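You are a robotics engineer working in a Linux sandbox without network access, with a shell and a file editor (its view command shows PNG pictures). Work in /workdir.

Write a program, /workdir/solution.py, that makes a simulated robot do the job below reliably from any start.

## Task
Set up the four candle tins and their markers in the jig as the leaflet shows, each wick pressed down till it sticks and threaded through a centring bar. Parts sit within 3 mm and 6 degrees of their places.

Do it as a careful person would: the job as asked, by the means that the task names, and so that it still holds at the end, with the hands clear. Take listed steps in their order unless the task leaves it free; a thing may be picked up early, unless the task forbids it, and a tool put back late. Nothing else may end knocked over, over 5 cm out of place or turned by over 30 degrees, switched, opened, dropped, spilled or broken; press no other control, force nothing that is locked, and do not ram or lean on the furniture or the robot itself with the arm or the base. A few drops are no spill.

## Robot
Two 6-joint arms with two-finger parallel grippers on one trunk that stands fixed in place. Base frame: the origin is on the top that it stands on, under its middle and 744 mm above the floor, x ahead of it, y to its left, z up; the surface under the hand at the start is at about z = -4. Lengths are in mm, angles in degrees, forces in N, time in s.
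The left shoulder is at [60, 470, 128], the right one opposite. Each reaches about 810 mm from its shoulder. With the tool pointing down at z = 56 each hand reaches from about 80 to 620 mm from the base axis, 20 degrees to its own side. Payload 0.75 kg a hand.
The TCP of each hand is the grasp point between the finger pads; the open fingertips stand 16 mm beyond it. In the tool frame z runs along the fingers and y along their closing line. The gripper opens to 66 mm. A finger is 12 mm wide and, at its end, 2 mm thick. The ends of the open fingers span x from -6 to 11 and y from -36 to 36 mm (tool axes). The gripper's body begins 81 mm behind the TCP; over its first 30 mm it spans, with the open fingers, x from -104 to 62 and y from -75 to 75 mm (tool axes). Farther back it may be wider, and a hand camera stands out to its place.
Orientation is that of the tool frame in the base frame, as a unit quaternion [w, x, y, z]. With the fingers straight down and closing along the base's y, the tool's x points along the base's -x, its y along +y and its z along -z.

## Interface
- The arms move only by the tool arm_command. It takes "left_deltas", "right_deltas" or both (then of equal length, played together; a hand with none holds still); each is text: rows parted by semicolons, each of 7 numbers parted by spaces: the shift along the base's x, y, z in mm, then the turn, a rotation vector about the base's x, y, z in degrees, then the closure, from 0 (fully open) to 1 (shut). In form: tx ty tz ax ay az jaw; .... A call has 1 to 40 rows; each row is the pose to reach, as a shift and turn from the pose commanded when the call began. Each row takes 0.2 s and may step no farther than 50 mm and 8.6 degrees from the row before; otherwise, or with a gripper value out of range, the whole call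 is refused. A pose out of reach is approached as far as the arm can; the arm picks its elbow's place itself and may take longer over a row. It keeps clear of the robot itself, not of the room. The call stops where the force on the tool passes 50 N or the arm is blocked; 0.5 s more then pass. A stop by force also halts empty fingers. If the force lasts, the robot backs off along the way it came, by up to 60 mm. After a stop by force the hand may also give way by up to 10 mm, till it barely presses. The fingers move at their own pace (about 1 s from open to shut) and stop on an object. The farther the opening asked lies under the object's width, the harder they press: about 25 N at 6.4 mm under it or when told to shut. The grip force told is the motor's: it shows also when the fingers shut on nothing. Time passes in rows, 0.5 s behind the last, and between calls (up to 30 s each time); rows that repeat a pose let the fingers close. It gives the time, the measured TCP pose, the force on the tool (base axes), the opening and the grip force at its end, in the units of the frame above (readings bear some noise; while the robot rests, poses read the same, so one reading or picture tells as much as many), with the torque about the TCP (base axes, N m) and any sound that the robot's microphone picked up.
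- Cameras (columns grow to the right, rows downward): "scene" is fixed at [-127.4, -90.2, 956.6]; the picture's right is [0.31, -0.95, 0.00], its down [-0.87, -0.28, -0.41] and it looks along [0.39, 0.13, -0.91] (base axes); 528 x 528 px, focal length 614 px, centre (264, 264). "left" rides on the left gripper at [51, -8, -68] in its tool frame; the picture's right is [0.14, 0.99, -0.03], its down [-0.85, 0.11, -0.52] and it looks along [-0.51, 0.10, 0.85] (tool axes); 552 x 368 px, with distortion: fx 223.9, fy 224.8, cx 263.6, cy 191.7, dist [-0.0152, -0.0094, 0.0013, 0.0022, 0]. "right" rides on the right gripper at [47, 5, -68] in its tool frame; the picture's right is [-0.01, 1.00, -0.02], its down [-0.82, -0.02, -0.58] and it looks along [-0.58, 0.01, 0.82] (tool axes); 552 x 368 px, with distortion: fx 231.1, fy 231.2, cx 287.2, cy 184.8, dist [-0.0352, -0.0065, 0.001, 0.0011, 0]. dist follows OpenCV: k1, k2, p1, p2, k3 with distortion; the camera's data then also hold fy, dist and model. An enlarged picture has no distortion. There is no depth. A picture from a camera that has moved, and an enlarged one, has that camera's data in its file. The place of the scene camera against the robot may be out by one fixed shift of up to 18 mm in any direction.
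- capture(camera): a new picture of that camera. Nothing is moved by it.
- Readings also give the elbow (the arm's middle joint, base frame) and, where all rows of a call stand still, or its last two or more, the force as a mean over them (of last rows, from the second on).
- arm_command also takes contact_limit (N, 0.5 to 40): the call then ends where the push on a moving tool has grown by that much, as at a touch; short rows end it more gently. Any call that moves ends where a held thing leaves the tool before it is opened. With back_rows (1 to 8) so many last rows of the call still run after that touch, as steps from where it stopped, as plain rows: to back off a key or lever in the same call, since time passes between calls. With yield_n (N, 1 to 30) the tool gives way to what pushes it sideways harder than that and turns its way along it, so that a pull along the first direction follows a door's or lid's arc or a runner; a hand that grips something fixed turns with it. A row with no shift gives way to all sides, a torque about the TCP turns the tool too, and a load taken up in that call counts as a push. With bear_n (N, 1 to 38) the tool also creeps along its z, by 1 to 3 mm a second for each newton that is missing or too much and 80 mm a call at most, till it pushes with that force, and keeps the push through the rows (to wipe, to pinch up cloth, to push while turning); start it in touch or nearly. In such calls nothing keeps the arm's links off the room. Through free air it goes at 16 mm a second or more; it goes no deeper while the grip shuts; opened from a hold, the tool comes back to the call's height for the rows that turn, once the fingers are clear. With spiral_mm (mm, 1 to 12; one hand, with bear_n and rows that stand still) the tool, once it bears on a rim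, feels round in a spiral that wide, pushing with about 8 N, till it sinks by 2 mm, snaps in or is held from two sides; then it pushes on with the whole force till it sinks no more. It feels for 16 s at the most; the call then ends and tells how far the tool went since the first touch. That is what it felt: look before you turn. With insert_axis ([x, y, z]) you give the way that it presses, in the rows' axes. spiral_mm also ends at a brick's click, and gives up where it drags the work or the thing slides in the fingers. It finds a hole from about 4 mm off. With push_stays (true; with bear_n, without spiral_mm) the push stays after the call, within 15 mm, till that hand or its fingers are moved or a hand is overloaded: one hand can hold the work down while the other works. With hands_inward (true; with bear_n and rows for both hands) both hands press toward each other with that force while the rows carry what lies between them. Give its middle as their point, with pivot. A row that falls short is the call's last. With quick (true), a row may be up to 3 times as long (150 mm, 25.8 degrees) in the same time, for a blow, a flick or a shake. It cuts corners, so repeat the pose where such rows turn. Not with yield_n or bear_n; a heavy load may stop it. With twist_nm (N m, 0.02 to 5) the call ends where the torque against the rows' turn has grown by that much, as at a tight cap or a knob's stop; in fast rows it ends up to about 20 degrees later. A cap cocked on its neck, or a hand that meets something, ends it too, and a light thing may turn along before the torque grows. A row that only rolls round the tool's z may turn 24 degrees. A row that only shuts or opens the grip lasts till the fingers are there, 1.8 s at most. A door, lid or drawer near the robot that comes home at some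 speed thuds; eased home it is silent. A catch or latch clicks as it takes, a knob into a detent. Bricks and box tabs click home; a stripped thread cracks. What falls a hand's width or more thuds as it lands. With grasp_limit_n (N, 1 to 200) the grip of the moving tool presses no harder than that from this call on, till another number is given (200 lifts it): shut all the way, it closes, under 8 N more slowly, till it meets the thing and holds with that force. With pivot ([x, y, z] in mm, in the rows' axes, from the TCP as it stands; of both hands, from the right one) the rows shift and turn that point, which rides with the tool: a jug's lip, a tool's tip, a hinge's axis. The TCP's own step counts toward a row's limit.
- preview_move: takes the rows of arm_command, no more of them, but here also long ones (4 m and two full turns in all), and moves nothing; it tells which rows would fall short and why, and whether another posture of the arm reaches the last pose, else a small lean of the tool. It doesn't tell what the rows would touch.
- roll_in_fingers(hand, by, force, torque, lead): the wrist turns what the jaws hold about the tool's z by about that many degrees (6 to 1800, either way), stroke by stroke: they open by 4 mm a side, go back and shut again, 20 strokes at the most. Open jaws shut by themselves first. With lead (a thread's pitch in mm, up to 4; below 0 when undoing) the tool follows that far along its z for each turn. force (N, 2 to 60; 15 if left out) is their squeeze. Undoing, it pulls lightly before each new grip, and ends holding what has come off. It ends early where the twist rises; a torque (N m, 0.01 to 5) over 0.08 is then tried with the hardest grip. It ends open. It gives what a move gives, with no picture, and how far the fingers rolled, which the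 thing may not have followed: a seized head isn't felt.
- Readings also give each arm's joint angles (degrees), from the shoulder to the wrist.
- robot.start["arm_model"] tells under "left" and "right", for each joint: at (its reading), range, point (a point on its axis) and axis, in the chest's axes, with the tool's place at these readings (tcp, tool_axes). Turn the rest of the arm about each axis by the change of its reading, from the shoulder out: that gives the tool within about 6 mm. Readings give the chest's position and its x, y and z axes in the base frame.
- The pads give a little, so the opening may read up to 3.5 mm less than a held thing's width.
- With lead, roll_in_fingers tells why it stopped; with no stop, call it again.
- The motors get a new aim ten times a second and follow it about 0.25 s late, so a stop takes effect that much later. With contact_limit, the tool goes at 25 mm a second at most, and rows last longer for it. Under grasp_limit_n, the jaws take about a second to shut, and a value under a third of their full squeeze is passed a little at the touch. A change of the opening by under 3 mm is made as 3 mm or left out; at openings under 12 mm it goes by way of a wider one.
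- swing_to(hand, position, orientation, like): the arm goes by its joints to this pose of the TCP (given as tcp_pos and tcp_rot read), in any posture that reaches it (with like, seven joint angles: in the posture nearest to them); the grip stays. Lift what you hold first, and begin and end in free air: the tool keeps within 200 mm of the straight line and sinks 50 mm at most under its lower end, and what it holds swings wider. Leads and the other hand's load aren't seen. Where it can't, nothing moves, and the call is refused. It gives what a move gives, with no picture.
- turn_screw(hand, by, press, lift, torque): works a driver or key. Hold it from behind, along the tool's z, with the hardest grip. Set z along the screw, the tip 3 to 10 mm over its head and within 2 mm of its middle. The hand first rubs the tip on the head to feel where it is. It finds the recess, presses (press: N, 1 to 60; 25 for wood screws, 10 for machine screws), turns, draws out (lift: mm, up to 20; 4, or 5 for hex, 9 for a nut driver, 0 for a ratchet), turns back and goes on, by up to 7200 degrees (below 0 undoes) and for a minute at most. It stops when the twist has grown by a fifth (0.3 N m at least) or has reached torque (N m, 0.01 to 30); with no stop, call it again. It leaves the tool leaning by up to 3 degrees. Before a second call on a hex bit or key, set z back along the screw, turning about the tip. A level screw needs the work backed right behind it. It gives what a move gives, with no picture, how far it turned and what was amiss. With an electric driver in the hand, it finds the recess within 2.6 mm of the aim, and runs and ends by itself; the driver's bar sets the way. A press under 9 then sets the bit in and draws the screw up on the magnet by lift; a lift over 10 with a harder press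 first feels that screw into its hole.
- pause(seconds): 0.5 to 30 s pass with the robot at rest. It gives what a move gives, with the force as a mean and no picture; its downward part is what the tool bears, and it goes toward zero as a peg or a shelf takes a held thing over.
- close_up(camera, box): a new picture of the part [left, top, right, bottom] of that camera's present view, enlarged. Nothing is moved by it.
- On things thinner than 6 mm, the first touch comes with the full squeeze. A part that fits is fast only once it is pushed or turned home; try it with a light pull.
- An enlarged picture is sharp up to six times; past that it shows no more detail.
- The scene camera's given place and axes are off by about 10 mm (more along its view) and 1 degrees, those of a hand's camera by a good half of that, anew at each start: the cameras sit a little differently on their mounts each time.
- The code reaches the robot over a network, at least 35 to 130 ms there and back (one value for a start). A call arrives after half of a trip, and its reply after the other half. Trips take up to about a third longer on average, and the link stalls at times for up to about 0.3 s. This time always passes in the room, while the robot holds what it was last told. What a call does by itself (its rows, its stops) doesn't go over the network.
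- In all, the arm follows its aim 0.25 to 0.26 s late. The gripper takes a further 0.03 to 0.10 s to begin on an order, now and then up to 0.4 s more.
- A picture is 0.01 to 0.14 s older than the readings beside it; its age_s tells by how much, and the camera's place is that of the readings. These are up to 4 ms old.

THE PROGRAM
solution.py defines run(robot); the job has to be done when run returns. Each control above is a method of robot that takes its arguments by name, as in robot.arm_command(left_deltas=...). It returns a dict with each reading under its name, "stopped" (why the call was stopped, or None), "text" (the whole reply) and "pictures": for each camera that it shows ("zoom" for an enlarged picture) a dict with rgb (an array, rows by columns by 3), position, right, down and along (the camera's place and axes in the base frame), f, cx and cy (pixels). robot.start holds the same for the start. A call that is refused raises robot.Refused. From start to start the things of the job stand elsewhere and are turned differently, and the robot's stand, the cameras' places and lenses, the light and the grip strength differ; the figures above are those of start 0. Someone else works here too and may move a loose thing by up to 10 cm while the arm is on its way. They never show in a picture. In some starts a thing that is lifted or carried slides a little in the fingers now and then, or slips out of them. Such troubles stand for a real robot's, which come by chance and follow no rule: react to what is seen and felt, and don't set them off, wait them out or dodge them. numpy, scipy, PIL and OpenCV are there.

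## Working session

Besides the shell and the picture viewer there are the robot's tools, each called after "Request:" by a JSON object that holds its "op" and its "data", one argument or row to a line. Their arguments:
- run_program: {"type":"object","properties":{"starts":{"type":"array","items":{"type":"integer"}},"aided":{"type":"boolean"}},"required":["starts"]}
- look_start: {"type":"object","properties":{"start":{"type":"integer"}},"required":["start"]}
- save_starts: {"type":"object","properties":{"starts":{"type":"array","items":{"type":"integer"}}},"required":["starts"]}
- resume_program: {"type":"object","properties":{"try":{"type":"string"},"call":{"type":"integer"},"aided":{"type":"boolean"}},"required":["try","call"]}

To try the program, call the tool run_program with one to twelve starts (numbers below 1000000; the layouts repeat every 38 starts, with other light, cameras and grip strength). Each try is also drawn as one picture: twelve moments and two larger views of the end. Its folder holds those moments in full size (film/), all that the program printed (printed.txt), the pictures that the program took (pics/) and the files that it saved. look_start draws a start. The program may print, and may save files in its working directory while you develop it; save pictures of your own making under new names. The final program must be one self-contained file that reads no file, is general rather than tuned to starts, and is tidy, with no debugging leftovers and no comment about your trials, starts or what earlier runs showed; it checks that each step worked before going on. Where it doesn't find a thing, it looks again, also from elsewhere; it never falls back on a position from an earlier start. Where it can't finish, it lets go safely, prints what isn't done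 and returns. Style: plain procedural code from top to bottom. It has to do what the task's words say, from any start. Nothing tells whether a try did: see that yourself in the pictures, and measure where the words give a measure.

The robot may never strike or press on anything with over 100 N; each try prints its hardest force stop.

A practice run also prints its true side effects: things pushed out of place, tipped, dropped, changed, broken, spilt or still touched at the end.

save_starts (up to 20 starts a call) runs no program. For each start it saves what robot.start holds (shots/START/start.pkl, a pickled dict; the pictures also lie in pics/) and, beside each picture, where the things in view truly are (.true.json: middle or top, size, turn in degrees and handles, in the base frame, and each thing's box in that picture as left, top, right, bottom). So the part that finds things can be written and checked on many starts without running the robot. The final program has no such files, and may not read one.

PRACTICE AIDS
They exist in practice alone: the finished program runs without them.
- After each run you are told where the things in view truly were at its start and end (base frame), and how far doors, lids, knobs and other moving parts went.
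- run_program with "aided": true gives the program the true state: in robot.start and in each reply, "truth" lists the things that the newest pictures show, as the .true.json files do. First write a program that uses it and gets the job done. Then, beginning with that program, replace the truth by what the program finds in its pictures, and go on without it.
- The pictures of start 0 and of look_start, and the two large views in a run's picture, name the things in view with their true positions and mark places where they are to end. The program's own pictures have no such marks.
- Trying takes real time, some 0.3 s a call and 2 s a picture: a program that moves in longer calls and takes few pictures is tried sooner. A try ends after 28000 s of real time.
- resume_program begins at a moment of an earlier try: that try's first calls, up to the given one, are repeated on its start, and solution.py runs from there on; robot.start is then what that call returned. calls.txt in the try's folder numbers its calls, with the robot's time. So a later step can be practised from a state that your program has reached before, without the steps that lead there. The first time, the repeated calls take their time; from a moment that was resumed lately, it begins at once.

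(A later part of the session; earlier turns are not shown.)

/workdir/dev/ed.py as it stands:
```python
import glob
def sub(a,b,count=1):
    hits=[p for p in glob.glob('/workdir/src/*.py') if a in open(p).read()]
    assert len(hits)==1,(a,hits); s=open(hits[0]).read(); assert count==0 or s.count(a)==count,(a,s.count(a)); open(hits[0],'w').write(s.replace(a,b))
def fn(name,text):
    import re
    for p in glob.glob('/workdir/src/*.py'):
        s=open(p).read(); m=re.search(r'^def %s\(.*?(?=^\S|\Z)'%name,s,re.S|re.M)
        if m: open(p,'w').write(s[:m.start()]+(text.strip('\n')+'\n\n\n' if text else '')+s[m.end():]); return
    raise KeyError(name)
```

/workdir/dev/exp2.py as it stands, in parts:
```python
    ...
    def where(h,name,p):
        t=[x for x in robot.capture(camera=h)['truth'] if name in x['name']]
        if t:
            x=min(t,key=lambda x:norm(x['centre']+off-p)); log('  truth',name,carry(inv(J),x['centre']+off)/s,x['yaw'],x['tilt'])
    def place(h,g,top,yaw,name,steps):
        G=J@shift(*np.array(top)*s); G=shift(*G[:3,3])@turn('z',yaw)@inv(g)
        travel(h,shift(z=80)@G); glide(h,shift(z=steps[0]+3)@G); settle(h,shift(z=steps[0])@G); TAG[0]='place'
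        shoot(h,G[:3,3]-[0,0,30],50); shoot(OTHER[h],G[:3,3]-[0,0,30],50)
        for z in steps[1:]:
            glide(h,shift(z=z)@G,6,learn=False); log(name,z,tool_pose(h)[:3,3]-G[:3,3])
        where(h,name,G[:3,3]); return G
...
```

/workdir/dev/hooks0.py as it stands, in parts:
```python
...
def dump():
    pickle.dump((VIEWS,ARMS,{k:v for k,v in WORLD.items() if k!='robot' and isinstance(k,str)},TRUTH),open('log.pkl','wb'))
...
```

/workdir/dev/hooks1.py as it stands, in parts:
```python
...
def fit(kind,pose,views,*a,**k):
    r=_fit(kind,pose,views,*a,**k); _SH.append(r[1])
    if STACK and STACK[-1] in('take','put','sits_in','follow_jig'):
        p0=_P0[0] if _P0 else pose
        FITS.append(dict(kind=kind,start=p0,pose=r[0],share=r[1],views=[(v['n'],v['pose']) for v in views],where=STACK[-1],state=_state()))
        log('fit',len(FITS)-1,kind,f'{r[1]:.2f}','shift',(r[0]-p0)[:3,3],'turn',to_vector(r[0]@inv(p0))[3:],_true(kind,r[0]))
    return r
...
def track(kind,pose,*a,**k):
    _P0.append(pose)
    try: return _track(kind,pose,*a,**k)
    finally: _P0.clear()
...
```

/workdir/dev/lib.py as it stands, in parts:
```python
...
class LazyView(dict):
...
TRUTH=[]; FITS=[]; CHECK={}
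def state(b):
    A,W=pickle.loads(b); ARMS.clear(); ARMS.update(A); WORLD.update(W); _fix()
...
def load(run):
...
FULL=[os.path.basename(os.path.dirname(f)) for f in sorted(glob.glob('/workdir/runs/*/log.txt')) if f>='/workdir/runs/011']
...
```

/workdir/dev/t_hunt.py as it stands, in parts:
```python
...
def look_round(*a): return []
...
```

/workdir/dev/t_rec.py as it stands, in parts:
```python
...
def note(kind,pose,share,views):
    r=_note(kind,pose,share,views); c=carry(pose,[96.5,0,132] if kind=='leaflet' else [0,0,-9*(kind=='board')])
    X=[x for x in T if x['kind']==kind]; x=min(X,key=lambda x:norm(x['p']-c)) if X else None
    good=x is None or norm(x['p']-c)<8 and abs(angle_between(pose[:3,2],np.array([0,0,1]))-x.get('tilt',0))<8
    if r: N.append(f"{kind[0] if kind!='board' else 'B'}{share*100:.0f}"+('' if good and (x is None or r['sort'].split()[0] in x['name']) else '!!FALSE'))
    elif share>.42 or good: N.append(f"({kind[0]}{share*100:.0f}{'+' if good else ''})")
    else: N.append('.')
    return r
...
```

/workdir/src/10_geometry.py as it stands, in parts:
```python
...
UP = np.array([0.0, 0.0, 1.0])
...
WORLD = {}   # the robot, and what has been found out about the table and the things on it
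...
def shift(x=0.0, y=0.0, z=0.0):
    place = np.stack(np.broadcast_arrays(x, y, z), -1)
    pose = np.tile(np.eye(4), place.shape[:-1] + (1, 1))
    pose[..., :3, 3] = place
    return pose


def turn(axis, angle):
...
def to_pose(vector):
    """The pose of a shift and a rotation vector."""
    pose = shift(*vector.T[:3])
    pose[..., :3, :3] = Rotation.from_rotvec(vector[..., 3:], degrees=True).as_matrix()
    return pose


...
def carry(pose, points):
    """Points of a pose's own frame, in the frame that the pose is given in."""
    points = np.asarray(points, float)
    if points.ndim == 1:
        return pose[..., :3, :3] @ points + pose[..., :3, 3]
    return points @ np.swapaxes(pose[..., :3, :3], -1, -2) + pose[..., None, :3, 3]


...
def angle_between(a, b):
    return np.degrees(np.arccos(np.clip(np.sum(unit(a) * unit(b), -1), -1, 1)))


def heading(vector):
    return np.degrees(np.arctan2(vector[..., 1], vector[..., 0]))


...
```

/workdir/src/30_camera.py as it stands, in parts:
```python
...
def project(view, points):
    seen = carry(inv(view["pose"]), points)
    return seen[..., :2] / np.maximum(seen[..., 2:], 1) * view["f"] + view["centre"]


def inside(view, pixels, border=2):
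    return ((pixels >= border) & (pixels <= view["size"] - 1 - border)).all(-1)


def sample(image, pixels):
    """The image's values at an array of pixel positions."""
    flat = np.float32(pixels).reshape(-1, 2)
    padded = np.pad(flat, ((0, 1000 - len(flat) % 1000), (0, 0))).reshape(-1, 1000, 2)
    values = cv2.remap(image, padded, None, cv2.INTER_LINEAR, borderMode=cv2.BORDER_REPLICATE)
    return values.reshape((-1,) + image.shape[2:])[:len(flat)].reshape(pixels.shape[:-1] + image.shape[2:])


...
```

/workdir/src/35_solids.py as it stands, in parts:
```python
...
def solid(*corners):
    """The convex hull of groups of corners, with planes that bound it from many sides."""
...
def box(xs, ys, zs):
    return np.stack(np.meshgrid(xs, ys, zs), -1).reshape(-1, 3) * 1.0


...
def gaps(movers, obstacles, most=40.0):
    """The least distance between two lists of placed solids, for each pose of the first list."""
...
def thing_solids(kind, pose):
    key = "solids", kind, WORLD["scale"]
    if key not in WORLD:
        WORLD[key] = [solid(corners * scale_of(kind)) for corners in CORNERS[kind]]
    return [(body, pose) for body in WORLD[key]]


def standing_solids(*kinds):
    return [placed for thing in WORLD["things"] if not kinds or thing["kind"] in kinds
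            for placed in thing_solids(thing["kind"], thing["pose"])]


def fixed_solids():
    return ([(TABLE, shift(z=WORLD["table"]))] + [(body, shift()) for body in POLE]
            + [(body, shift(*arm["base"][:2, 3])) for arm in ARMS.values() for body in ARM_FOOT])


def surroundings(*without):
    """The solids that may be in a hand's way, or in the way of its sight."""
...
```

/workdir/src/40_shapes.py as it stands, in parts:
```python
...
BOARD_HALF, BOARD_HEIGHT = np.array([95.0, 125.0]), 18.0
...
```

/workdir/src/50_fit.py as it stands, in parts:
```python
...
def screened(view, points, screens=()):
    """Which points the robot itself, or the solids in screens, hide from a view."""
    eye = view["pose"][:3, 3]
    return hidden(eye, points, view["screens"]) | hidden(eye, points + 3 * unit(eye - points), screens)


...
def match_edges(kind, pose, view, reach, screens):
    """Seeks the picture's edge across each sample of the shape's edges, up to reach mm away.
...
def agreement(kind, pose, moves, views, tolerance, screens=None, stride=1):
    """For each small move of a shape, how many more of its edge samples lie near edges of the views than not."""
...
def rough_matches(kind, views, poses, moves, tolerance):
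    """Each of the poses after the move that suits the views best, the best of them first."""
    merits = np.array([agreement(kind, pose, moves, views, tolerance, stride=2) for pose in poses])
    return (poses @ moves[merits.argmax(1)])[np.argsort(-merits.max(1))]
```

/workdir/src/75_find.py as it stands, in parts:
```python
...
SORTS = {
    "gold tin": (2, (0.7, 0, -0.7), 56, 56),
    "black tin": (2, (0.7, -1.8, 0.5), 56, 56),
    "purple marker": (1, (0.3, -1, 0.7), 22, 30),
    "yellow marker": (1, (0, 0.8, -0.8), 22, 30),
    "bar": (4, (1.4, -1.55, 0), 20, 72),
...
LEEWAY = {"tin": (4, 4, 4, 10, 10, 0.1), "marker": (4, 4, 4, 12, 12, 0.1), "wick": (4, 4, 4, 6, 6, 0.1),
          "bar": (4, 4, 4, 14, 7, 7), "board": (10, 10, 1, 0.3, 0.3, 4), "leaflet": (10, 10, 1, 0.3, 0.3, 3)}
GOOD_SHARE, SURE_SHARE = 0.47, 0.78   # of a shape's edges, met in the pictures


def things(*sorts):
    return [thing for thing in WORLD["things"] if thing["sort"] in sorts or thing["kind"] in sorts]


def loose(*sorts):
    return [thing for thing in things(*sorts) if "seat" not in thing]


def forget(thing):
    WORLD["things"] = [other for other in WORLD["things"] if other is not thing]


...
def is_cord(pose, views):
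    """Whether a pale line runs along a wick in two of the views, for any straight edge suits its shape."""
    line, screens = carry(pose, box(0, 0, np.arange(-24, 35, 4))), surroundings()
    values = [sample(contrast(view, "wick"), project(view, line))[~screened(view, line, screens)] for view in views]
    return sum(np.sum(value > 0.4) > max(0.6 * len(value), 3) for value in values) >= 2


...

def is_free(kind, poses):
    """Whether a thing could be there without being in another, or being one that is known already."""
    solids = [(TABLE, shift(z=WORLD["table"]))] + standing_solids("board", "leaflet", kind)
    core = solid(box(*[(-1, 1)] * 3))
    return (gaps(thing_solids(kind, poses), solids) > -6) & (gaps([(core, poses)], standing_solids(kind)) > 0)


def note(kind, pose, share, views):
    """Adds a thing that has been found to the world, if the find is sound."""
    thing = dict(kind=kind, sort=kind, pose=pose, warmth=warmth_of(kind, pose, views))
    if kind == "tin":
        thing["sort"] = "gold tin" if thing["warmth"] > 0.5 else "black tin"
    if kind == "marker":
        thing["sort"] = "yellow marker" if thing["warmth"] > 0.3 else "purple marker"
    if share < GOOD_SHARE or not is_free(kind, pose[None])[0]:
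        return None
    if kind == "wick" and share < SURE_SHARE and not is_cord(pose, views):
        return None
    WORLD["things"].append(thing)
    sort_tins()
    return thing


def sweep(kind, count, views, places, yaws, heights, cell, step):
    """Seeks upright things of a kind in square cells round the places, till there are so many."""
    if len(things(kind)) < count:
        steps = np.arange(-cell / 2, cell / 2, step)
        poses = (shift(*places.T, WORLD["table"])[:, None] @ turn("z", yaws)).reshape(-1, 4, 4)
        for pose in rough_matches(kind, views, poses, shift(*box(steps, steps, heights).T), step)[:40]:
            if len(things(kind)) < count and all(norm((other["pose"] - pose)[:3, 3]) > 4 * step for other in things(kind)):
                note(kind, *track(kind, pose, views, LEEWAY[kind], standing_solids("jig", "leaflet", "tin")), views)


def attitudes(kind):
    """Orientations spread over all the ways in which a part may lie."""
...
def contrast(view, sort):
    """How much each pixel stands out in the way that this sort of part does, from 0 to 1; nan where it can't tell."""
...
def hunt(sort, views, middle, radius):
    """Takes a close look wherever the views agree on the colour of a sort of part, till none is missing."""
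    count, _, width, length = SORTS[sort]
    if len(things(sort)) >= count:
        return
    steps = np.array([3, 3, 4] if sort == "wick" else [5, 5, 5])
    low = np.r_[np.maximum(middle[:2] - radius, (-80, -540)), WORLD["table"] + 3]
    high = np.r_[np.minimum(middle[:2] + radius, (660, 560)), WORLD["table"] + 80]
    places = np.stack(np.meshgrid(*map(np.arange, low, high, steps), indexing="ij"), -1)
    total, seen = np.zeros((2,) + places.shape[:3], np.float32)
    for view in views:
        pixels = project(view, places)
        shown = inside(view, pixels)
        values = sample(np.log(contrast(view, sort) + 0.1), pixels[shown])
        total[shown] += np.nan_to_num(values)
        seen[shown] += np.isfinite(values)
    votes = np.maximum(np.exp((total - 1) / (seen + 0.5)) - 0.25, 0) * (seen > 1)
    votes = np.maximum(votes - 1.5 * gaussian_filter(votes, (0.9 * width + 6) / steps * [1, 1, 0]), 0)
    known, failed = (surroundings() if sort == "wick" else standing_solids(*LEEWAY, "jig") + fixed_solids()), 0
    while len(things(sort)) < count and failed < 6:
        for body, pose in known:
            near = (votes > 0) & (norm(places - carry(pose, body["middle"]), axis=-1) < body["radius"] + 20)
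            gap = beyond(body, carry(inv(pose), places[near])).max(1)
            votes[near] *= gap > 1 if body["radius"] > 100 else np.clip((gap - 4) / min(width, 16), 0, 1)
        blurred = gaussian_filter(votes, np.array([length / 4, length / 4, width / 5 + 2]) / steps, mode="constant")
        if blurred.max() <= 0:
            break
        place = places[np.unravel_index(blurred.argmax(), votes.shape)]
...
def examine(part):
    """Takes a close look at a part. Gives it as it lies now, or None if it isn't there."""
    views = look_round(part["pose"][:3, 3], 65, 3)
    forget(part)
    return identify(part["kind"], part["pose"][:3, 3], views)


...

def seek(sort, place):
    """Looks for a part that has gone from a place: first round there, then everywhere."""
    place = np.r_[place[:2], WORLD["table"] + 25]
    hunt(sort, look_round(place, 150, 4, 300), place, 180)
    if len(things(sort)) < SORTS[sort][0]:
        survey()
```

View /tmp/m.png

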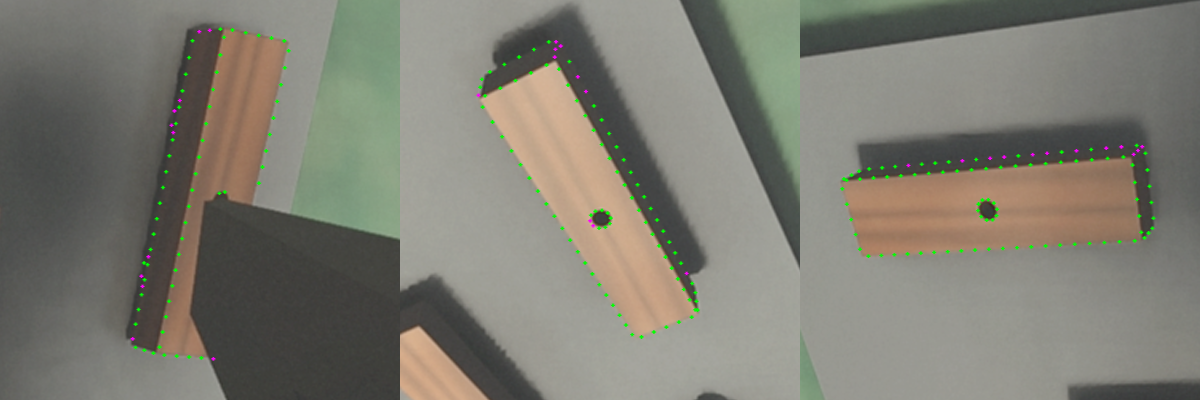

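```bash
cd /workdir && export OMP_NUM_THREADS=1 OPENBLAS_NUM_THREADS=1 && python3 - <<'E'
exec(open('dev/ed.py').read())
fn('identify','''
def identify(kind, place, views):
    """Seeks a part near a place, whichever way it lies, and notes it. The best match is also tried flipped and flat."""
    screens = surroundings()
    views = [view for view in views if inside(view, project(view, place), 15) and not screened(view, place[None])[0]]
    views = sorted(views, key=lambda view: norm(view["pose"][:3, 3] - place) / view["f"])[:5]
    if len(views) < 2:
        return None
    moves = box(*[np.arange(-32, 33, 4)] * 3)
    moves = moves[norm(moves / {"bar": (22, 15, 15), "wick": (15, 15, 34)}.get(kind, 17), axis=1) < 1]
    rough = rough_matches(kind, views, shift(*place) @ attitudes(kind), shift(*moves.T), 4)
    rough = rough[np.argsort(~is_free(kind, shift(z=3) @ rough), kind="stable")[:14]]
    finds = [track(kind, pose, views, LEEWAY[kind], screens) for pose in rough]
    twins = likeliest(kind, finds, views, screens)[0] @ turn("x", [0, 90, 180, 270] if kind == "bar" else [0, 180, 180])
    for pose in np.r_[twins, rough_matches(kind, views, twins, shift(*moves.T / 2), 3)]:
        finds.append(track(kind, pose, views, LEEWAY[kind], screens))
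    pose, _ = likeliest(kind, finds, views, screens)
    flat = pose @ to_pose(np.r_[0, 0, 0, np.degrees(np.cross(pose[2, :3].round(), pose[2, :3]))])
    finds.append(track(kind, flat, views, (3, 3, 3, 1, 1, 1), screens))
    return note(kind, *likeliest(kind, finds, views, screens), views)
''')
fn('likeness','''
def likeliest(kind, finds, views, screens):
    """The find that suits the views best. A tin's bottom looks like its rim, so it has to suit clearly better."""
    poses = np.array([pose for pose, _ in finds])
    merits = np.concatenate([agreement(kind, pose, shift([0]), views, 0.8, screens) for pose in poses])
    merits -= 14 * len(views) * (kind == "tin") * (poses[:, 2, 2] < -0.5)
    return finds[np.argmax(np.where(is_free(kind, poses), merits, -np.inf))]
''')
E
cat > dev/t_idall.py <<'E'
exec(open('dev/lib.py').read())
_note=note; last=[]; OUT=[]
def note(kind,pose,share,views):
    c=is_cord(pose,views) if kind=='wick' else None; free=is_free(kind,pose[None])[0]
    r=_note(kind,pose,share,views); last[:]=[pose,share,c,[v['n'] for v in views],free]; return r
for run in sys.argv[2:]:
    V=load(run); J=[x for t in TRUTH if t for x in t if x['name']=='wicking jig'][0]
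    for c,_ in sorted(k for k in CHECK if k[1]=='args')[int(sys.argv[1])::2]:
        state(CHECK[c,'identify']); kind,place,ns=CHECK[c,'args']; last.clear()
        if not ns: continue
        off=WORLD['jig'][:3,3]-J['centre']-[0,0,15*WORLD['scale']]
        X=[x for n in ns for x in TRUTH[n] if x['name'].endswith(kind) and all(norm(x['centre']+off-t['pose'][:3,3])>6 for t in things(kind))]
        r=identify(kind,place,[LazyView(V[n]) for n in ns])
        if not last: continue
        x=min(X,key=lambda x:norm(x['centre']+off-last[0][:3,3])) if X else dict(centre=np.full(3,999),tilt=0)
        OUT.append(dict(run=run,c=c,kind=kind,ok=r is not None,pose=last[0],share=last[1],cord=last[2],ns=last[3],free=last[4],err=norm(x['centre']+off-last[0][:3,3]),dist=norm(x['centre']+off-place),tilt=x['tilt']))
pickle.dump(OUT,open(f'/tmp/id{sys.argv[1]}.pkl','wb'))
E
(python3 dev/t_idall.py 0 016_start45 016_start49 016_start51 &  python3 dev/t_idall.py 1 016_start45 016_start49 016_start51; wait)
cat > /tmp/b.py <<'E'
exec(open('dev/lib.py').read())
O=sorted(pickle.load(open('/tmp/id0.pkl','rb'))+pickle.load(open('/tmp/id1.pkl','rb')),key=lambda o:(o['run'],o['c'])); cur=None; T=[];F=[]
for o in O:
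    dt=abs(o['tilt']-angle_between(o['pose'][:3,2],UP)); good=o['err']<3.5 and dt<4
    if o['kind']!='wick':
        if not good and (o['ok'] or o['dist']<30): print('OTHER',o['run'],o['c'],o['kind'],o['ok'],o['err'],dt)
        continue
    if not o['free'] or o['share']<.42 and o['dist']>30: continue
    if cur!=o['run']: cur=o['run']; V=load(cur)
    state(CHECK[o['c'],'identify']); views=[LazyView(V[n]) for n in o['ns']]; S=surroundings()
    a=agreement('wick',o['pose'],shift([0]),views,.8,S)[0]
    M=[match_edges('wick',o['pose'],v,.8,S) for v in views]; p,n,off,px=map(np.concatenate,zip(*M)); tab=p[:,2]<-33*WORLD['scale']; hit=abs(off)<1.4*(.5*px+.25)
    (T if good else F).append((o['share'],f"{o['run'][-2:]} {o['c']} sh {o['share']:.2f} cord {int(o['cord'])} agr {a:.0f} n {len(p)} tab {hit[tab].sum()}/{tab.sum()} cordhit {hit[~tab].sum()}/{(~tab).sum()} err {o['err']:.0f} dist {o['dist']:.0f} tilt {o['tilt']}/{angle_between(o['pose'][:3,2],UP):.0f} z {o['pose'][2,3]-WORLD['table']:.0f}"))
print('TRUE',len(T)); print(*[t for s,t in sorted(T) if s<.88 or 'cord 0' in t],sep='\n'); print('FALSE'); print(*[t for s,t in sorted(F)],sep='\n')
E
python3 /tmp/b.py
```

```text
TRUE 68
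45 1305 sh 0.62 cord 1 agr 68 n 189 tab 21/45 cordhit 95/144 err 2 dist 13 tilt 95/94 z 6
45 1211 sh 0.69 cord 1 agr 72 n 193 tab 26/47 cordhit 106/146 err 1 dist 2 tilt 95/93 z 5
51 467 sh 0.73 cord 1 agr 77 n 193 tab 37/56 cordhit 103/137 err 2 dist 20 tilt 95/95 z 23
49 619 sh 0.81 cord 1 agr 70 n 166 tab 41/60 cordhit 99/106 err 3 dist 14 tilt 95/93 z 5
45 1136 sh 0.82 cord 1 agr 74 n 196 tab 45/72 cordhit 117/124 err 1 dist 14 tilt 69/69 z 20
51 405 sh 0.83 cord 1 agr 80 n 194 tab 38/53 cordhit 124/141 err 2 dist 7 tilt 95/94 z 23
49 1033 sh 0.84 cord 1 agr 80 n 203 tab 34/60 cordhit 136/143 err 2 dist 4 tilt 95/95 z 5
51 533 sh 0.84 cord 1 agr 36 n 80 tab 0/0 cordhit 67/80 err 1 dist 11 tilt 0/0 z 61
51 839 sh 0.84 cord 1 agr 91 n 200 tab 47/60 cordhit 121/140 err 2 dist 4 tilt 95/94 z 23
49 909 sh 0.85 cord 1 agr 89 n 206 tab 38/60 cordhit 137/146 err 2 dist 8 tilt 95/94 z 5
49 647 sh 0.85 cord 1 agr 84 n 200 tab 34/60 cordhit 136/140 err 2 dist 8 tilt 95/94 z 5
51 620 sh 0.85 cord 1 agr 89 n 200 tab 40/60 cordhit 132/140 err 2 dist 9 tilt 95/94 z 23
49 743 sh 0.86 cord 1 agr 77 n 166 tab 56/72 cordhit 84/94 err 1 dist 2 tilt 0/0 z 36
49 1264 sh 0.86 cord 1 agr 90 n 202 tab 37/60 cordhit 136/142 err 2 dist 4 tilt 95/95 z 22
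45 1026 sh 0.86 cord 1 agr 53 n 108 tab 2/5 cordhit 89/103 err 0 dist 22 tilt 19/19 z 56
51 1106 sh 0.86 cord 1 agr 91 n 206 tab 41/60 cordhit 135/146 err 2 dist 12 tilt 95/95 z 23
49 518 sh 0.87 cord 1 agr 79 n 164 tab 62/72 cordhit 80/92 err 1 dist 1 tilt 0/0 z 51
49 896 sh 0.87 cord 1 agr 93 n 202 tab 40/60 cordhit 135/142 err 2 dist 6 tilt 95/94 z 5
49 1531 sh 0.87 cord 1 agr 40 n 86 tab 0/0 cordhit 75/86 err 1 dist 18 tilt 0/0 z 58
51 939 sh 0.88 cord 1 agr 93 n 200 tab 45/60 cordhit 132/140 err 2 dist 4 tilt 95/95 z 23
49 506 sh 0.88 cord 1 agr 64 n 138 tab 41/52 cordhit 79/86 err 1 dist 1 tilt 0/0 z 37
49 158 sh 0.88 cord 1 agr 73 n 156 tab 64/72 cordhit 72/84 err 2 dist 1 tilt 0/0 z 50
45 405 sh 0.89 cord 0 agr 70 n 152 tab 59/66 cordhit 76/86 err 1 dist 27 tilt 0/0 z 65
45 603 sh 0.89 cord 0 agr 70 n 149 tab 55/63 cordhit 78/86 err 0 dist 17 tilt 0/0 z 64
45 479 sh 0.90 cord 0 agr 78 n 160 tab 53/62 cordhit 91/98 err 0 dist 12 tilt 0/0 z 64
45 760 sh 0.90 cord 0 agr 73 n 153 tab 62/70 cordhit 76/83 err 0 dist 29 tilt 0/0 z 64
FALSE
49 1513 sh 0.42 cord 0 agr 8 n 180 tab 8/38 cordhit 67/142 err 171 dist 157 tilt 0/86 z 13
51 980 sh 0.43 cord 1 agr -0 n 89 tab 11/31 cordhit 27/58 err 164 dist 169 tilt 0/157 z 48
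49 1359 sh 0.43 cord 0 agr -3 n 30 tab 9/27 cordhit 3/3 err 224 dist 235 tilt 0/98 z 21
49 1525 sh 0.44 cord 0 agr 5 n 124 tab 0/25 cordhit 50/99 err 100 dist 82 tilt 0/85 z 22
51 720 sh 0.44 cord 0 agr -3 n 116 tab 7/34 cordhit 42/82 err 137 dist 129 tilt 0/117 z 46
49 795 sh 0.44 cord 1 agr -2 n 160 tab 1/36 cordhit 69/124 err 366 dist 378 tilt 95/90 z 29
51 726 sh 0.44 cord 0 agr -6 n 112 tab 27/60 cordhit 20/52 err 176 dist 170 tilt 0/120 z 37
45 766 sh 0.45 cord 0 agr -3 n 163 tab 6/41 cordhit 67/122 err 87 dist 79 tilt 0/90 z 28
51 459 sh 0.45 cord 0 agr 10 n 88 tab 25/30 cordhit 14/58 err 213 dist 213 tilt 95/73 z 22
49 1040 sh 0.45 cord 0 agr 6 n 99 tab 6/25 cordhit 39/74 err 291 dist 297 tilt 0/74 z 20
45 948 sh 0.45 cord 0 agr 6 n 96 tab 8/27 cordhit 40/69 err 92 dist 80 tilt 0/90 z 10
49 1058 sh 0.46 cord 1 agr 8 n 127 tab 33/54 cordhit 25/73 err 352 dist 339 tilt 0/75 z 25
49 1064 sh 0.46 cord 0 agr 2 n 162 tab 0/25 cordhit 76/137 err 184 dist 203 tilt 0/90 z 29
49 777 sh 0.47 cord 0 agr 4 n 94 tab 5/24 cordhit 34/70 err 345 dist 329 tilt 95/75 z 20
45 393 sh 0.47 cord 0 agr 3 n 162 tab 6/34 cordhit 70/128 err 148 dist 128 tilt 0/88 z 27
49 1385 sh 0.48 cord 1 agr 6 n 82 tab 0/0 cordhit 41/82 err 318 dist 311 tilt 0/11 z 53
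45 535 sh 0.48 cord 0 agr 5 n 190 tab 2/48 cordhit 89/142 err 531 dist 485 tilt 0/90 z 57
45 962 sh 0.48 cord 0 agr 10 n 129 tab 1/33 cordhit 61/96 err 128 dist 99 tilt 0/90 z 26
45 834 sh 0.48 cord 0 agr -0 n 52 tab 17/28 cordhit 9/24 err 146 dist 135 tilt 43/90 z 22
51 986 sh 0.48 cord 0 agr 4 n 79 tab 30/44 cordhit 8/35 err 53 dist 47 tilt 0/115 z 30
51 434 sh 0.48 cord 1 agr -1 n 114 tab 2/21 cordhit 52/93 err 135 dist 113 tilt 95/87 z 29
49 1365 sh 0.49 cord 1 agr 11 n 70 tab 0/0 cordhit 36/70 err 229 dist 242 tilt 0/10 z 55
49 1137 sh 0.49 cord 0 agr 11 n 70 tab 1/7 cordhit 33/63 err 321 dist 315 tilt 95/77 z 21
49 1158 sh 0.49 cord 0 agr 5 n 46 tab 19/30 cordhit 2/16 err 155 dist 152 tilt 0/90 z 9
49 388 sh 0.50 cord 1 agr 3 n 197 tab 14/55 cordhit 84/142 err 116 dist 115 tilt 0/90 z 16
49 783 sh 0.51 cord 0 agr 1 n 137 tab 2/40 cordhit 67/97 err 280 dist 251 tilt 95/91 z 26
45 1008 sh 0.52 cord 0 agr 17 n 142 tab 0/38 cordhit 74/104 err 89 dist 87 tilt 19/90 z 21
45 867 sh 0.52 cord 0 agr -2 n 51 tab 18/32 cordhit 9/19 err 82 dist 66 tilt 0/90 z 23
45 741 sh 0.53 cord 0 agr 27 n 168 tab 0/27 cordhit 89/141 err 578 dist 600 tilt 0/90 z 6
45 548 sh 0.53 cord 0 agr 1 n 47 tab 17/27 cordhit 8/20 err 356 dist 387 tilt 0/90 z 27
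51 707 sh 0.53 cord 0 agr 8 n 86 tab 27/47 cordhit 21/39 err 132 dist 155 tilt 0/118 z 27
51 398 sh 0.54 cord 0 agr 6 n 106 tab 0/22 cordhit 55/84 err 181 dist 160 tilt 95/90 z 27
49 903 sh 0.54 cord 0 agr 14 n 121 tab 39/59 cordhit 27/62 err 346 dist 343 tilt 95/113 z 17
51 685 sh 0.55 cord 0 agr 22 n 137 tab 11/37 cordhit 58/100 err 136 dist 132 tilt 0/95 z 5
51 1215 sh 0.56 cord 1 agr 15 n 82 tab 0/0 cordhit 46/82 err 156 dist 157 tilt 0/5 z 60
45 1014 sh 0.56 cord 1 agr 16 n 121 tab 30/44 cordhit 38/77 err 97 dist 110 tilt 19/11 z 61
51 678 sh 0.57 cord 0 agr 3 n 30 tab 17/26 cordhit 0/4 err 133 dist 121 tilt 0/90 z 24
45 522 sh 0.58 cord 0 agr 23 n 183 tab 2/43 cordhit 104/140 err 638 dist 610 tilt 0/90 z 17
45 1055 sh 0.58 cord 0 agr 7 n 36 tab 21/36 cordhit 0/0 err 175 dist 168 tilt 0/90 z 22
45 597 sh 0.59 cord 0 agr 11 n 112 tab 3/16 cordhit 63/96 err 92 dist 63 tilt 0/74 z 12
49 420 sh 0.61 cord 0 agr 10 n 118 tab 2/25 cordhit 69/93 err 180 dist 155 tilt 0/90 z 26
45 902 sh 0.61 cord 0 agr 7 n 31 tab 18/31 cordhit 0/0 err 136 dist 139 tilt 52/91 z 21
45 860 sh 0.62 cord 0 agr 27 n 138 tab 2/36 cordhit 85/102 err 156 dist 187 tilt 0/92 z 16
51 1209 sh 0.63 cord 0 agr 16 n 71 tab 2/20 cordhit 46/51 err 180 dist 193 tilt 0/90 z 10
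51 732 sh 0.63 cord 0 agr 12 n 44 tab 21/29 cordhit 8/15 err 232 dist 225 tilt 0/88 z 24
51 832 sh 0.64 cord 0 agr 5 n 26 tab 16/26 cordhit 0/0 err 210 dist 211 tilt 95/91 z 22
51 1099 sh 0.65 cord 0 agr 16 n 82 tab 7/26 cordhit 46/56 err 212 dist 221 tilt 95/90 z 21
51 572 sh 0.65 cord 0 agr 5 n 19 tab 8/13 cordhit 5/6 err 95 dist 93 tilt 0/90 z 23
49 444 sh 0.65 cord 0 agr 4 n 43 tab 21/28 cordhit 7/15 err 258 dist 255 tilt 0/90 z 22
49 1131 sh 0.66 cord 0 agr 7 n 60 tab 0/4 cordhit 39/56 err 155 dist 198 tilt 0/90 z 25
45 968 sh 0.66 cord 0 agr 6 n 34 tab 21/29 cordhit 1/5 err 82 dist 63 tilt 0/90 z 22
49 414 sh 0.67 cord 0 agr 5 n 31 tab 21/31 cordhit 0/0 err 239 dist 234 tilt 0/90 z 23
51 560 sh 0.67 cord 0 agr 6 n 33 tab 22/33 cordhit 0/0 err 50 dist 37 tilt 0/90 z 25
51 700 sh 0.67 cord 1 agr 22 n 73 tab 0/0 cordhit 49/73 err 163 dist 147 tilt 0/5 z 60
51 445 sh 0.68 cord 0 agr 9 n 42 tab 3/8 cordhit 27/34 err 166 dist 136 tilt 95/75 z 16
49 771 sh 0.72 cord 0 agr 20 n 71 tab 3/17 cordhit 48/54 err 356 dist 369 tilt 95/90 z 6
45 1020 sh 0.72 cord 0 agr 9 n 32 tab 23/32 cordhit 0/0 err 64 dist 50 tilt 19/91 z 22
51 967 sh 0.72 cord 0 agr 9 n 25 tab 18/25 cordhit 0/0 err 125 dist 142 tilt 0/91 z 22
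49 432 sh 0.75 cord 0 agr 7 n 17 tab 15/17 cordhit 0/0 err 136 dist 125 tilt 0/90 z 23
51 391 sh 0.79 cord 0 agr 4 n 33 tab 26/33 cordhit 0/0 err 112 dist 113 tilt 95/92 z 22
51 998 sh 1.00 cord 0 agr 16 n 29 tab 29/29 cordhit 0/0 err 172 dist 172 tilt 0/90 z 22
```

```bash
cd /workdir && export OMP_NUM_THREADS=1 OPENBLAS_NUM_THREADS=1 && python3 - <<'E'
exec(open('dev/ed.py').read())
sub('''    if share < GOOD_SHARE or not is_free(kind, pose[None])[0]:
        return None
    if kind == "wick" and share < SURE_SHARE and not is_cord(pose, views):
        return None
''','''    if share < GOOD_SHARE or not is_free(kind, pose[None])[0] or kind == "wick" and not is_cord(pose, share, views):
        return None
''')
sub('GOOD_SHARE, SURE_SHARE = 0.47, 0.78   # of a shape\'s edges, met in the pictures\n','GOOD_SHARE = 0.47   # how much of a shape\'s edges the pictures have to show\n')
fn('is_cord','''
def is_cord(pose, share, views):
    """Any straight edge suits a wick's shape, so much of it has to show, and to be pale or to match very well."""
    line, screens = carry(pose, box(0, 0, np.arange(-24, 35, 4))), surroundings()
    values = [sample(contrast(view, "wick"), project(view, line))[~screened(view, line, screens)] for view in views]
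    pale = sum(np.sum(value > 0.4) > max(0.6 * len(value), 3) for value in values) >= 2
    return (pale or share > 0.8) and agreement("wick", pose, shift([0]), views, 0.8, screens)[0] > 27
''')
fn('survey','''
def find_parts(views, middle, radius):
    """Seeks the missing parts round a place: upright tins and wicks by their outlines, then all by their colours."""
    cells = box(np.arange(30, 600, 60), np.arange(-450, 520, 60), 0)[:, :2]
    cells, known = cells[norm(cells - middle[:2], axis=1) < radius], len(WORLD["things"])
    sweep("tin", 4, views, cells, np.zeros(1), np.array([21, 39]) * WORLD["scale"], 60, 4)
    sweep("wick", 4, views, cells, np.zeros(1), np.array([38, 55, 68]) * WORLD["scale"], 60, 3)
    for part in WORLD["things"][known:]:
        examine(part)
    for sort in SORTS:
        hunt(sort, views, middle, radius)


def survey():
    """Looks over the whole table and finds anew what lies outside the jig. True if nothing is missing."""
    tiles = [(150, 130), (420, 130), (420, 390), (150, 390), (150, -110), (420, -110), (420, -350), (150, -350)]
    views = [view for x, y in tiles for view in look_round(np.array([x, y, WORLD["table"] + 25]), 150, 3, 320)]
    if not things("leaflet"):
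        views += look_round(np.array([560, 50, WORLD["table"] + 60]), 300, 3, 380)
    for thing in loose("board", *SORTS):
        forget(thing)
    far_side, both_sides = np.array([(500, 50)]), np.array([(320, 310), (320, -220)])
    sweep("leaflet", 1, views, far_side, np.arange(-18, 19, 3), 0, 340, 10)
    sweep("board", 2, views, both_sides, np.arange(0, 180, 5), BOARD_HEIGHT * WORLD["scale"], 340, 10)
    find_parts(views, np.zeros(3), 800)
    return len(things("leaflet", "board")) == 3 and not any(missing(sort) for sort in SORTS)
''')
fn('seek','''
def seek(sort, place):
    """Looks for a part that has gone from a place: first round there, then everywhere."""
    place = np.r_[place[:2], WORLD["table"] + 25]
    find_parts(look_round(place, 150, 4, 300), place, 180)
    if missing(sort):
        survey()
''')
sub('''def forget(thing):''','''def missing(sort):
    return len(things(sort)) < SORTS[sort][0]


def forget(thing):''')
sub('''    count, _, width, length = SORTS[sort]
    if len(things(sort)) >= count:
        return
''','''    if not missing(sort):
        return
    _, _, width, length = SORTS[sort]
''')
sub('while len(things(sort)) < count and failed < 6:','while missing(sort) and failed < 8:')
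sub('''    if len(things(kind)) < count:
        steps = np.arange(-cell / 2, cell / 2, step)
        poses = (shift(*places.T, WORLD["table"])[:, None] @ turn("z", yaws)).reshape(-1, 4, 4)
        for pose in rough_matches(kind, views, poses, shift(*box(steps, steps, heights).T), step)[:40]:
            if len(things(kind)) < count and all(norm((other["pose"] - pose)[:3, 3]) > 4 * step for other in things(kind)):
                note(kind, *track(kind, pose, views, LEEWAY[kind], standing_solids("jig", "leaflet", "tin")), views)
''','''    if len(things(kind)) >= count or len(places) == 0:
        return
    steps = np.arange(-cell / 2, cell / 2, step)
    poses = (shift(*places.T, WORLD["table"])[:, None] @ turn("z", yaws)).reshape(-1, 4, 4)
    for pose in rough_matches(kind, views, poses, shift(*box(steps, steps, heights).T), step)[:40]:
        known = things(kind)
        if len(known) < count and all(norm((other["pose"] - pose)[:3, 3]) > 4 * step for other in known):
            note(kind, *track(kind, pose, views, LEEWAY[kind], standing_solids("jig", "leaflet", "tin")), views)
''')
E
grep -E "survey|identify" runs/015_start39/log.txt | head -20 | cut -c1-120
cat > /tmp/a.py <<'E'
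exec(open('dev/lib.py').read())
_note=note
def note(kind,pose,share,views):
    r=_note(kind,pose,share,views); o.append(f"{kind[0]}{share:.2f}{'+' if r else '-'}"); return r
for run in FULL[int(sys.argv[1])::2]:
    V=load(run); c,n=min(k for k in CHECK if k[1]=='survey'); state(CHECK[c,n]); views=[v for v in V if v['call']>c][:27 if run>='014' else 24]; o=[]
    far_side, both_sides = np.array([(500, 50)]), np.array([(320, 310), (320, -220)])
    sweep("leaflet", 1, views, far_side, np.arange(-18, 19, 3), 0, 340, 10)
    sweep("board", 2, views, both_sides, np.arange(0, 180, 5), BOARD_HEIGHT * WORLD["scale"], 340, 10)
    print(run,*o[:12],len(o),flush=True)
E
(python3 /tmp/a.py 0 & python3 /tmp/a.py 1; wait) | sort
```

```text
[75 c65 v29] survey ...
[184 c127 v59]  identify tin [418.5 345.1  30.7] #3 = gold tin[417.8 345.2  31.2]t0.3
[193 c133 v62]  identify tin [468.2 466.6  32.1] #3 = black tin[468.1 466.7  32.3]t0.5
[202 c139 v65]  identify tin [340.  322.2  31. ] #3 = black tin[339.6 322.3  32.4]t0.6
[210 c145 v68]  identify tin [333.5 449.7  32.6] #3 = gold tin[333.5 449.4  31.5]t0.7
[221 c152 v71]  identify wick [393.  -75.   44.7] #3 = wick[392.9 -75.3  45.2]t0.1
[230 c158 v74]  identify wick [337.  -73.2  44.7] #3 = wick[336.9 -73.3  44.8]t0.2
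[237 c164 v77]  identify wick [449.  -76.8  44.9] #3 = wick[448.3 -76.9  46.5]t0.2
[245 c170 v80]  identify wick [281.  -71.6  44.9] #3 = wick[280.6 -71.4  45. ]t0.1
[259 c177 v83]  identify marker [200. 355.  18.] #3 = purple marker[202.4 355.3  13.1]t0.3
[271 c183 v86]  identify marker [155. 360.  18.] #3 = yellow marker[154.7 362.   12.8]t0.3
[284 c190 v89]  identify bar [ 490. -240.    8.] #3 = bar[ 489.  -241.     2.6]t1.1
[294 c196 v92]  identify bar [ 365. -250.    8.] #3 = bar[ 369.7 -241.4    8.3]t18.2
[305 c202 v95]  identify bar [240. -40.   8.] #3 = bar[238.4 -45.9   3.2]t0.2
[317 c208 v98]  identify bar [415.  -5.   3.] #3 = bar[413.7  -3.    2.9]t179.8
[317 c208 v98] survey = False
[317 c208 v98] survey ...
[401 c266 v125]  identify tin [418.  344.6  30.9] #3 = gold tin[417.9 344.9  31.3]t0.5
[407 c272 v128]  identify tin [340.  322.6  31.6] #3 = black tin[339.9 322.2  31.6]t0.8
[414 c278 v131]  identify tin [468.6 466.6  31.7] #3 = black tin[468.1 466.7  31.8]t1.0
011_start25 l0.81+ b0.71+ b0.83+ 3
012_start10 l0.79+ b0.94+ b0.82+ 3
012_start17 l0.64+ b0.89+ b0.75+ 3
012_start20 l0.13- l0.14- l0.53+ b0.91+ b0.90+ 5
013_start41 l0.74+ b0.83+ b0.69+ 3
013_start44 l0.77+ b0.85+ b0.82+ 3
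013_start46 l0.14- l0.13- l0.11- l0.17- l0.14- l0.10- l0.08- l0.13- l0.13- l0.09- l0.14- l0.11- 15
013_start50 l0.88+ b0.91+ b0.72+ 3
013_start52 l0.75+ b0.97+ b0.76+ 3
013_start53 l0.63+ b0.81+ b0.73+ 3
014_start12673 l0.66+ b0.87+ b0.73+ 3
014_start1998 l0.71+ b0.93+ b0.82+ 3
014_start29542 l0.70+ b0.88+ b0.68+ 3
014_start342059 l0.70+ b0.78+ b0.87+ 3
014_start3838 l0.63+ b0.86+ b0.72+ 3
014_start570018 l0.81+ b0.94+ b0.86+ 3
014_start760442 l0.85+ b0.91+ b0.73+ 3
014_start89119 l0.78+ b0.91+ b0.89+ 3
015_start39 l0.86+ b0.95+ b0.28- b0.29- b0.34- b0.28- b0.33- b0.38- b0.40- b0.38- b0.34- b0.39- 16
015_start40 l0.79+ b0.92+ b0.81+ 3
015_start42 l0.63+ b0.64+ b0.88+ 3
015_start43 l0.79+ b0.85+ b0.84+ 3
016_start45 l0.79+ b0.93+ b0.85+ 3
016_start49 l0.66+ b0.85+ b0.83+ 3
016_start51 l0.83+ b0.85+ b0.85+ 3
```

```bash
cd /workdir && export OMP_NUM_THREADS=1 OPENBLAS_NUM_THREADS=1 && rm -f /tmp/m.png && cat > /tmp/a.py <<'E'
exec(open('dev/lib.py').read())
_note=note
def note(kind,pose,share,views):
    r=_note(kind,pose,share,views); print(f"{kind[0]}{share:.2f}{'+' if r else '-'}",pose[:2,3].round(),heading(pose[:3,0]).round(),end=' | '); return r
V=load('015_start39'); B=things('board'); print([(b['pose'][:3,3],heading(b['pose'][:3,0])) for b in B])
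c,n=min(k for k in CHECK if k[1]=='survey'); state(CHECK[c,n]); views=[v for v in V if v['call']>c][:27]
far_side, both_sides = np.array([(500, 50)]), np.array([(320, 310), (320, -220)])
sweep("leaflet", 1, views, far_side, np.arange(-18, 19, 3), 0, 340, 10)
sweep("board", 2, views, both_sides, np.arange(0, 180, 5), BOARD_HEIGHT * WORLD["scale"], 340, 10)
print([(agreement('board',b['pose'],shift([0]),views,10,stride=2),fit('board',b['pose'],views,(2,1),LEEWAY['board'])[1]) for b in B])
E
python3 /tmp/a.py
```

```text
[(array([ 363.08, -132.19,   12.28]), np.float64(88.07810080484576)), (array([356.15, 376.94,  11.84]), np.float64(92.0531868931179))]
l0.86+ [526. 137.] 2.0 | b0.95+ [ 364. -132.] 88.0 | b0.28- [267. 140.] 85.0 | b0.29- [270. 140.] 86.0 | b0.34- [268. 140.] 85.0 | b0.28- [267. 140.] 85.0 | b0.33- [268. 140.] 85.0 | b0.38- [298. 166.] -5.0 | b0.40- [298. 166.] 175.0 | b0.38- [298. 166.] 175.0 | b0.34- [268. 140.] 86.0 | b0.39- [298. 166.] -4.0 | b0.30- [267. 140.] 85.0 | b0.11- [290. 188.] 156.0 | b0.33- [290. 168.] 2.0 | b0.80+ [356. 377.] 92.0 | [(array([277.67]), np.float64(0.9468503937007874)), (array([115.75]), np.float64(0.8042635658914729))]
```

```bash
cd /workdir && export OMP_NUM_THREADS=1 OPENBLAS_NUM_THREADS=1 && python3 - <<'E'
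exec(open('dev/ed.py').read())
sub('''    for pose in rough_matches(kind, views, poses, shift(*box(steps, steps, heights).T), step)[:40]:
''','''    poses = rough_matches(kind, views, poses, shift(*box(steps, steps, heights).T), step)
    for pose in poses[is_free(kind, shift(z=15) @ poses)][:40]:
''')
fn('is_free','''
def is_free(kind, poses):
    """Whether a thing could be there without being in another, or being one that is known already."""
    solids = standing_solids("jig" if kind == "board" else "board", "leaflet", kind) + fixed_solids()[:1]
    core = solid(box(*[(-1, 1)] * 3))
    return (gaps(thing_solids(kind, poses), solids) > -6) & (gaps([(core, poses)], standing_solids(kind)) > 0)
''')
sub('''    far_side, both_sides = np.array([(500, 50)]), np.array([(320, 310), (320, -220)])
    sweep("leaflet", 1, views, far_side, np.arange(-18, 19, 3), 0, 340, 10)
    sweep("board", 2, views, both_sides, np.arange(0, 180, 5), BOARD_HEIGHT * WORLD["scale"], 340, 10)
''','''    far_side, both_sides = box((415, 585), (-120, 50, 220), 0), box((235, 405), (-290, -120, 220, 390), 0)
    sweep("leaflet", 1, views, far_side, np.arange(-18, 19, 3), 0, 170, 10)
    sweep("board", 2, views, both_sides, np.arange(0, 180, 5), BOARD_HEIGHT, 170, 10)
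''')
sub('''    poses = (shift(*places.T, WORLD["table"])[:, None] @ turn("z", yaws)).reshape(-1, 4, 4)
    poses = rough_matches(kind, views, poses, shift(*box(steps, steps, heights).T), step)
''','''    poses = (shift(*places.T[:2], WORLD["table"])[:, None] @ turn("z", yaws)).reshape(-1, 4, 4)
    poses = rough_matches(kind, views, poses, shift(*box(steps, steps, np.multiply(heights, WORLD["scale"])).T), step)
''')
sub('''    cells = box(np.arange(30, 600, 60), np.arange(-450, 520, 60), 0)[:, :2]
    cells, known = cells[norm(cells - middle[:2], axis=1) < radius], len(WORLD["things"])
    sweep("tin", 4, views, cells, np.zeros(1), np.array([21, 39]) * WORLD["scale"], 60, 4)
    sweep("wick", 4, views, cells, np.zeros(1), np.array([38, 55, 68]) * WORLD["scale"], 60, 3)
''','''    cells = box(np.arange(30, 600, 60), np.arange(-450, 520, 60), middle[2])
    cells, known = cells[norm(cells - middle, axis=1) < radius], len(WORLD["things"])
    sweep("tin", 4, views, cells, 0, (21, 39), 60, 4)
    sweep("wick", 4, views, cells, 0, (38, 55, 68), 60, 3)
''')
E
cat > dev/t_sweep.py <<'E'
exec(open('dev/lib.py').read())
_note=note
def note(kind,pose,share,views):
    r=_note(kind,pose,share,views)
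    e=min([norm((t['pose']-pose)[:2,3]) for t in FINAL if t['kind']==kind]+[999])
    o.append(f"{kind[0]}{share*100:.0f}"+(f'!{e:.0f}' if e>4 else '') if r else '-'); return r
def hunt(*a): pass
def examine(p): pass
def look_round(*a):
    r=Q[:3]; del Q[:3]; return r
for run in FULL[int(sys.argv[1])::2]:
    V=load(run); state(CHECK[min(k for k in CHECK if k[1]=='fill')]); FINAL=WORLD['things']
    c,n=min(k for k in CHECK if k[1]=='survey'); state(CHECK[c,n]); Q=[v for v in V if v['call']>c][:27 if run>='014' else 24]; o=[]; t=time.time()
    survey()
    print(run,' '.join(o).replace('- ','-'),len(WORLD['things']),f'{time.time()-t:.0f}s',flush=True)
E
(python3 dev/t_sweep.py 0 & python3 dev/t_sweep.py 1; wait) | sort
```

```text
011_start25 l80 b71 b83 t72 t69 t68 t67 w63 w59 w59 w68 12 13s
012_start10 l69 b94 b82 t70 t62 t66 t69 w86 w89 w80 w77 12 12s
012_start17 l63 b89 b75 t67 t71 t63 t67 w76 w79 w77 w74 12 13s
012_start20 ----l82 b91 b90 t75 t73 t68 t74 w73 w72 w64 w67 12 13s
013_start41 l74 b83 b69 t61 t65 t67 t69 w61 --w65 ----------------------------------- 10 16s
013_start44 l57!107 b85 b82 t58 t60 t63 t70 w75 w78 w72 w71 12 13s
013_start46 ---------l58 b86 b71 t54 t52 t61 t60 w62 w63 w71 w74 12 15s
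013_start50 l88 b91 b73 t69 t69 t71 t63 w83 w85 w79 ----------------------------------- 11 16s
013_start52 l76 b97 b76 t67 t75 t74 t77 w80 w76 w84 w74 12 13s
013_start53 l64 b80 b73 t53 t64 t61 t56 w66 w71 w79 w81 12 13s
014_start12673 l81 b87 b73 t59 t65 t65 t59 w59 w63 w63 w60 12 16s
014_start1998 l81 b93 b82 t72 t81 t75 t69 w62 w63 w66 w73 12 15s
014_start29542 l71 b88 b68 t65 t71 t73 t74 w59 w60 w60 w68 12 14s
014_start342059 l84 b78 b87 t66 t67 t65 t60 w62 w61 w54 w53 12 16s
014_start3838 l81 b86 b72 t68 t72 t72 t77 w61 w63 w61 ------w55 12 15s
014_start570018 l81 b94 b86 t74 t70 t68 t74 w76 w71 w68 w68 12 16s
014_start760442 l85 b91 b73 t57 t59 t51 t51 w57 w58 w56 w66 12 15s
014_start89119 l77 b92 b89 t63 t72 t65 t66 w54 w69 w68 w53 12 15s
015_start39 ---l85 b95 b80 t55 t59 t57 t69 w61 w73 w61 w66 12 16s
015_start40 l78 b92 b81 t72 t65 t71 t70 w73 w75 w69 w79 12 15s
015_start42 l62 b64 b88 t68 t69 t66 t74 w55 w52 w54 w52 12 18s
015_start43 l79 b85 b84 t60 t58 t63 t57 w61 w48 w66 w52 12 16s
016_start45 l81 b93 b85 t72 t74 t82 t76 w66 w67 w60 w63 12 17s
016_start49 l85 b85 b83 t62 t58 t65 t75 w62 w66 w65 w74 12 17s
016_start51 l62 b85 b85 t65 t68 t62 t68 w62 w64 w65 w61 12 17s
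```

```bash
cd /workdir && export OMP_NUM_THREADS=1 OPENBLAS_NUM_THREADS=1 && rm -f /tmp/m.png && cat > /tmp/a.py <<'E'
exec(open('dev/lib.py').read())
_note=note
def note(kind,pose,share,views):
    e=min([norm((t['pose']-pose)[:2,3]) for t in FINAL if t['kind']==kind]+[999])
    if kind=='wick' and (e<6 or share>.45):
        line, screens = carry(pose, box(0, 0, np.arange(-24, 35, 4))), surroundings()
        values = [sample(contrast(view, "wick"), project(view, line))[~screened(view, line, screens)] for view in views]
        print(f"   e{e:.0f} sh{share:.2f} pale",sum(np.sum(value > 0.4) > max(0.6 * len(value), 3) for value in values),'agr',agreement("wick", pose, shift([0]), views, 0.8, screens), 'views',sum(inside(v,project(v,pose[:3,3])) for v in views))
    r=_note(kind,pose,share,views); return r
def hunt(*a): pass
def examine(p): pass
def look_round(*a):
    r=Q[:3]; del Q[:3]; return r
for run in ['013_start41','013_start50','015_start42','015_start43','013_start44']:
    V=load(run); state(CHECK[min(k for k in CHECK if k[1]=='fill')]); FINAL=WORLD['things']
    c,n=min(k for k in CHECK if k[1]=='survey'); state(CHECK[c,n]); Q=[v for v in V if v['call']>c][:27 if run>='014' else 24]; print(run)
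    survey()
print([t['pose'][:3,3] for t in FINAL+things('leaflet') if t['kind']=='leaflet'],{str(x['centre']) for t in TRUTH for x in t if 'leaflet' in x['name']})
E
python3 /tmp/a.py
```

```text
013_start41
   e0 sh0.61 pale 4 agr [111.43] views 8
   e1 sh0.59 pale 1 agr [82.88] views 7
   e1 sh0.61 pale 1 agr [75.31] views 5
   e0 sh0.65 pale 2 agr [76.23] views 6
   e1 sh0.59 pale 1 agr [83.74] views 7
013_start50
   e1 sh0.83 pale 2 agr [132.75] views 9
   e0 sh0.85 pale 4 agr [128.51] views 8
   e0 sh0.79 pale 6 agr [128.23] views 7
   e0 sh0.57 pale 4 agr [54.68] views 7
015_start42
   e2 sh0.55 pale 4 agr [113.74] views 10
   e1 sh0.52 pale 4 agr [102.08] views 10
   e1 sh0.54 pale 4 agr [80.23] views 8
   e2 sh0.52 pale 3 agr [74.99] views 8
015_start43
   e0 sh0.61 pale 3 agr [118.46] views 11
   e0 sh0.48 pale 5 agr [81.03] views 8
   e0 sh0.66 pale 5 agr [99.79] views 11
   e0 sh0.52 pale 3 agr [79.75] views 8
013_start44
   e0 sh0.75 pale 5 agr [113.62] views 10
   e0 sh0.78 pale 3 agr [128.5] views 7
   e0 sh0.72 pale 4 agr [96.36] views 8
   e0 sh0.71 pale 3 agr [89.39] views 7
[array([549.2 , -10.45,  -3.57]), array([ 533.97, -116.44,   -3.69])] {'[640.0, -19.0, 126.0]'}
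```

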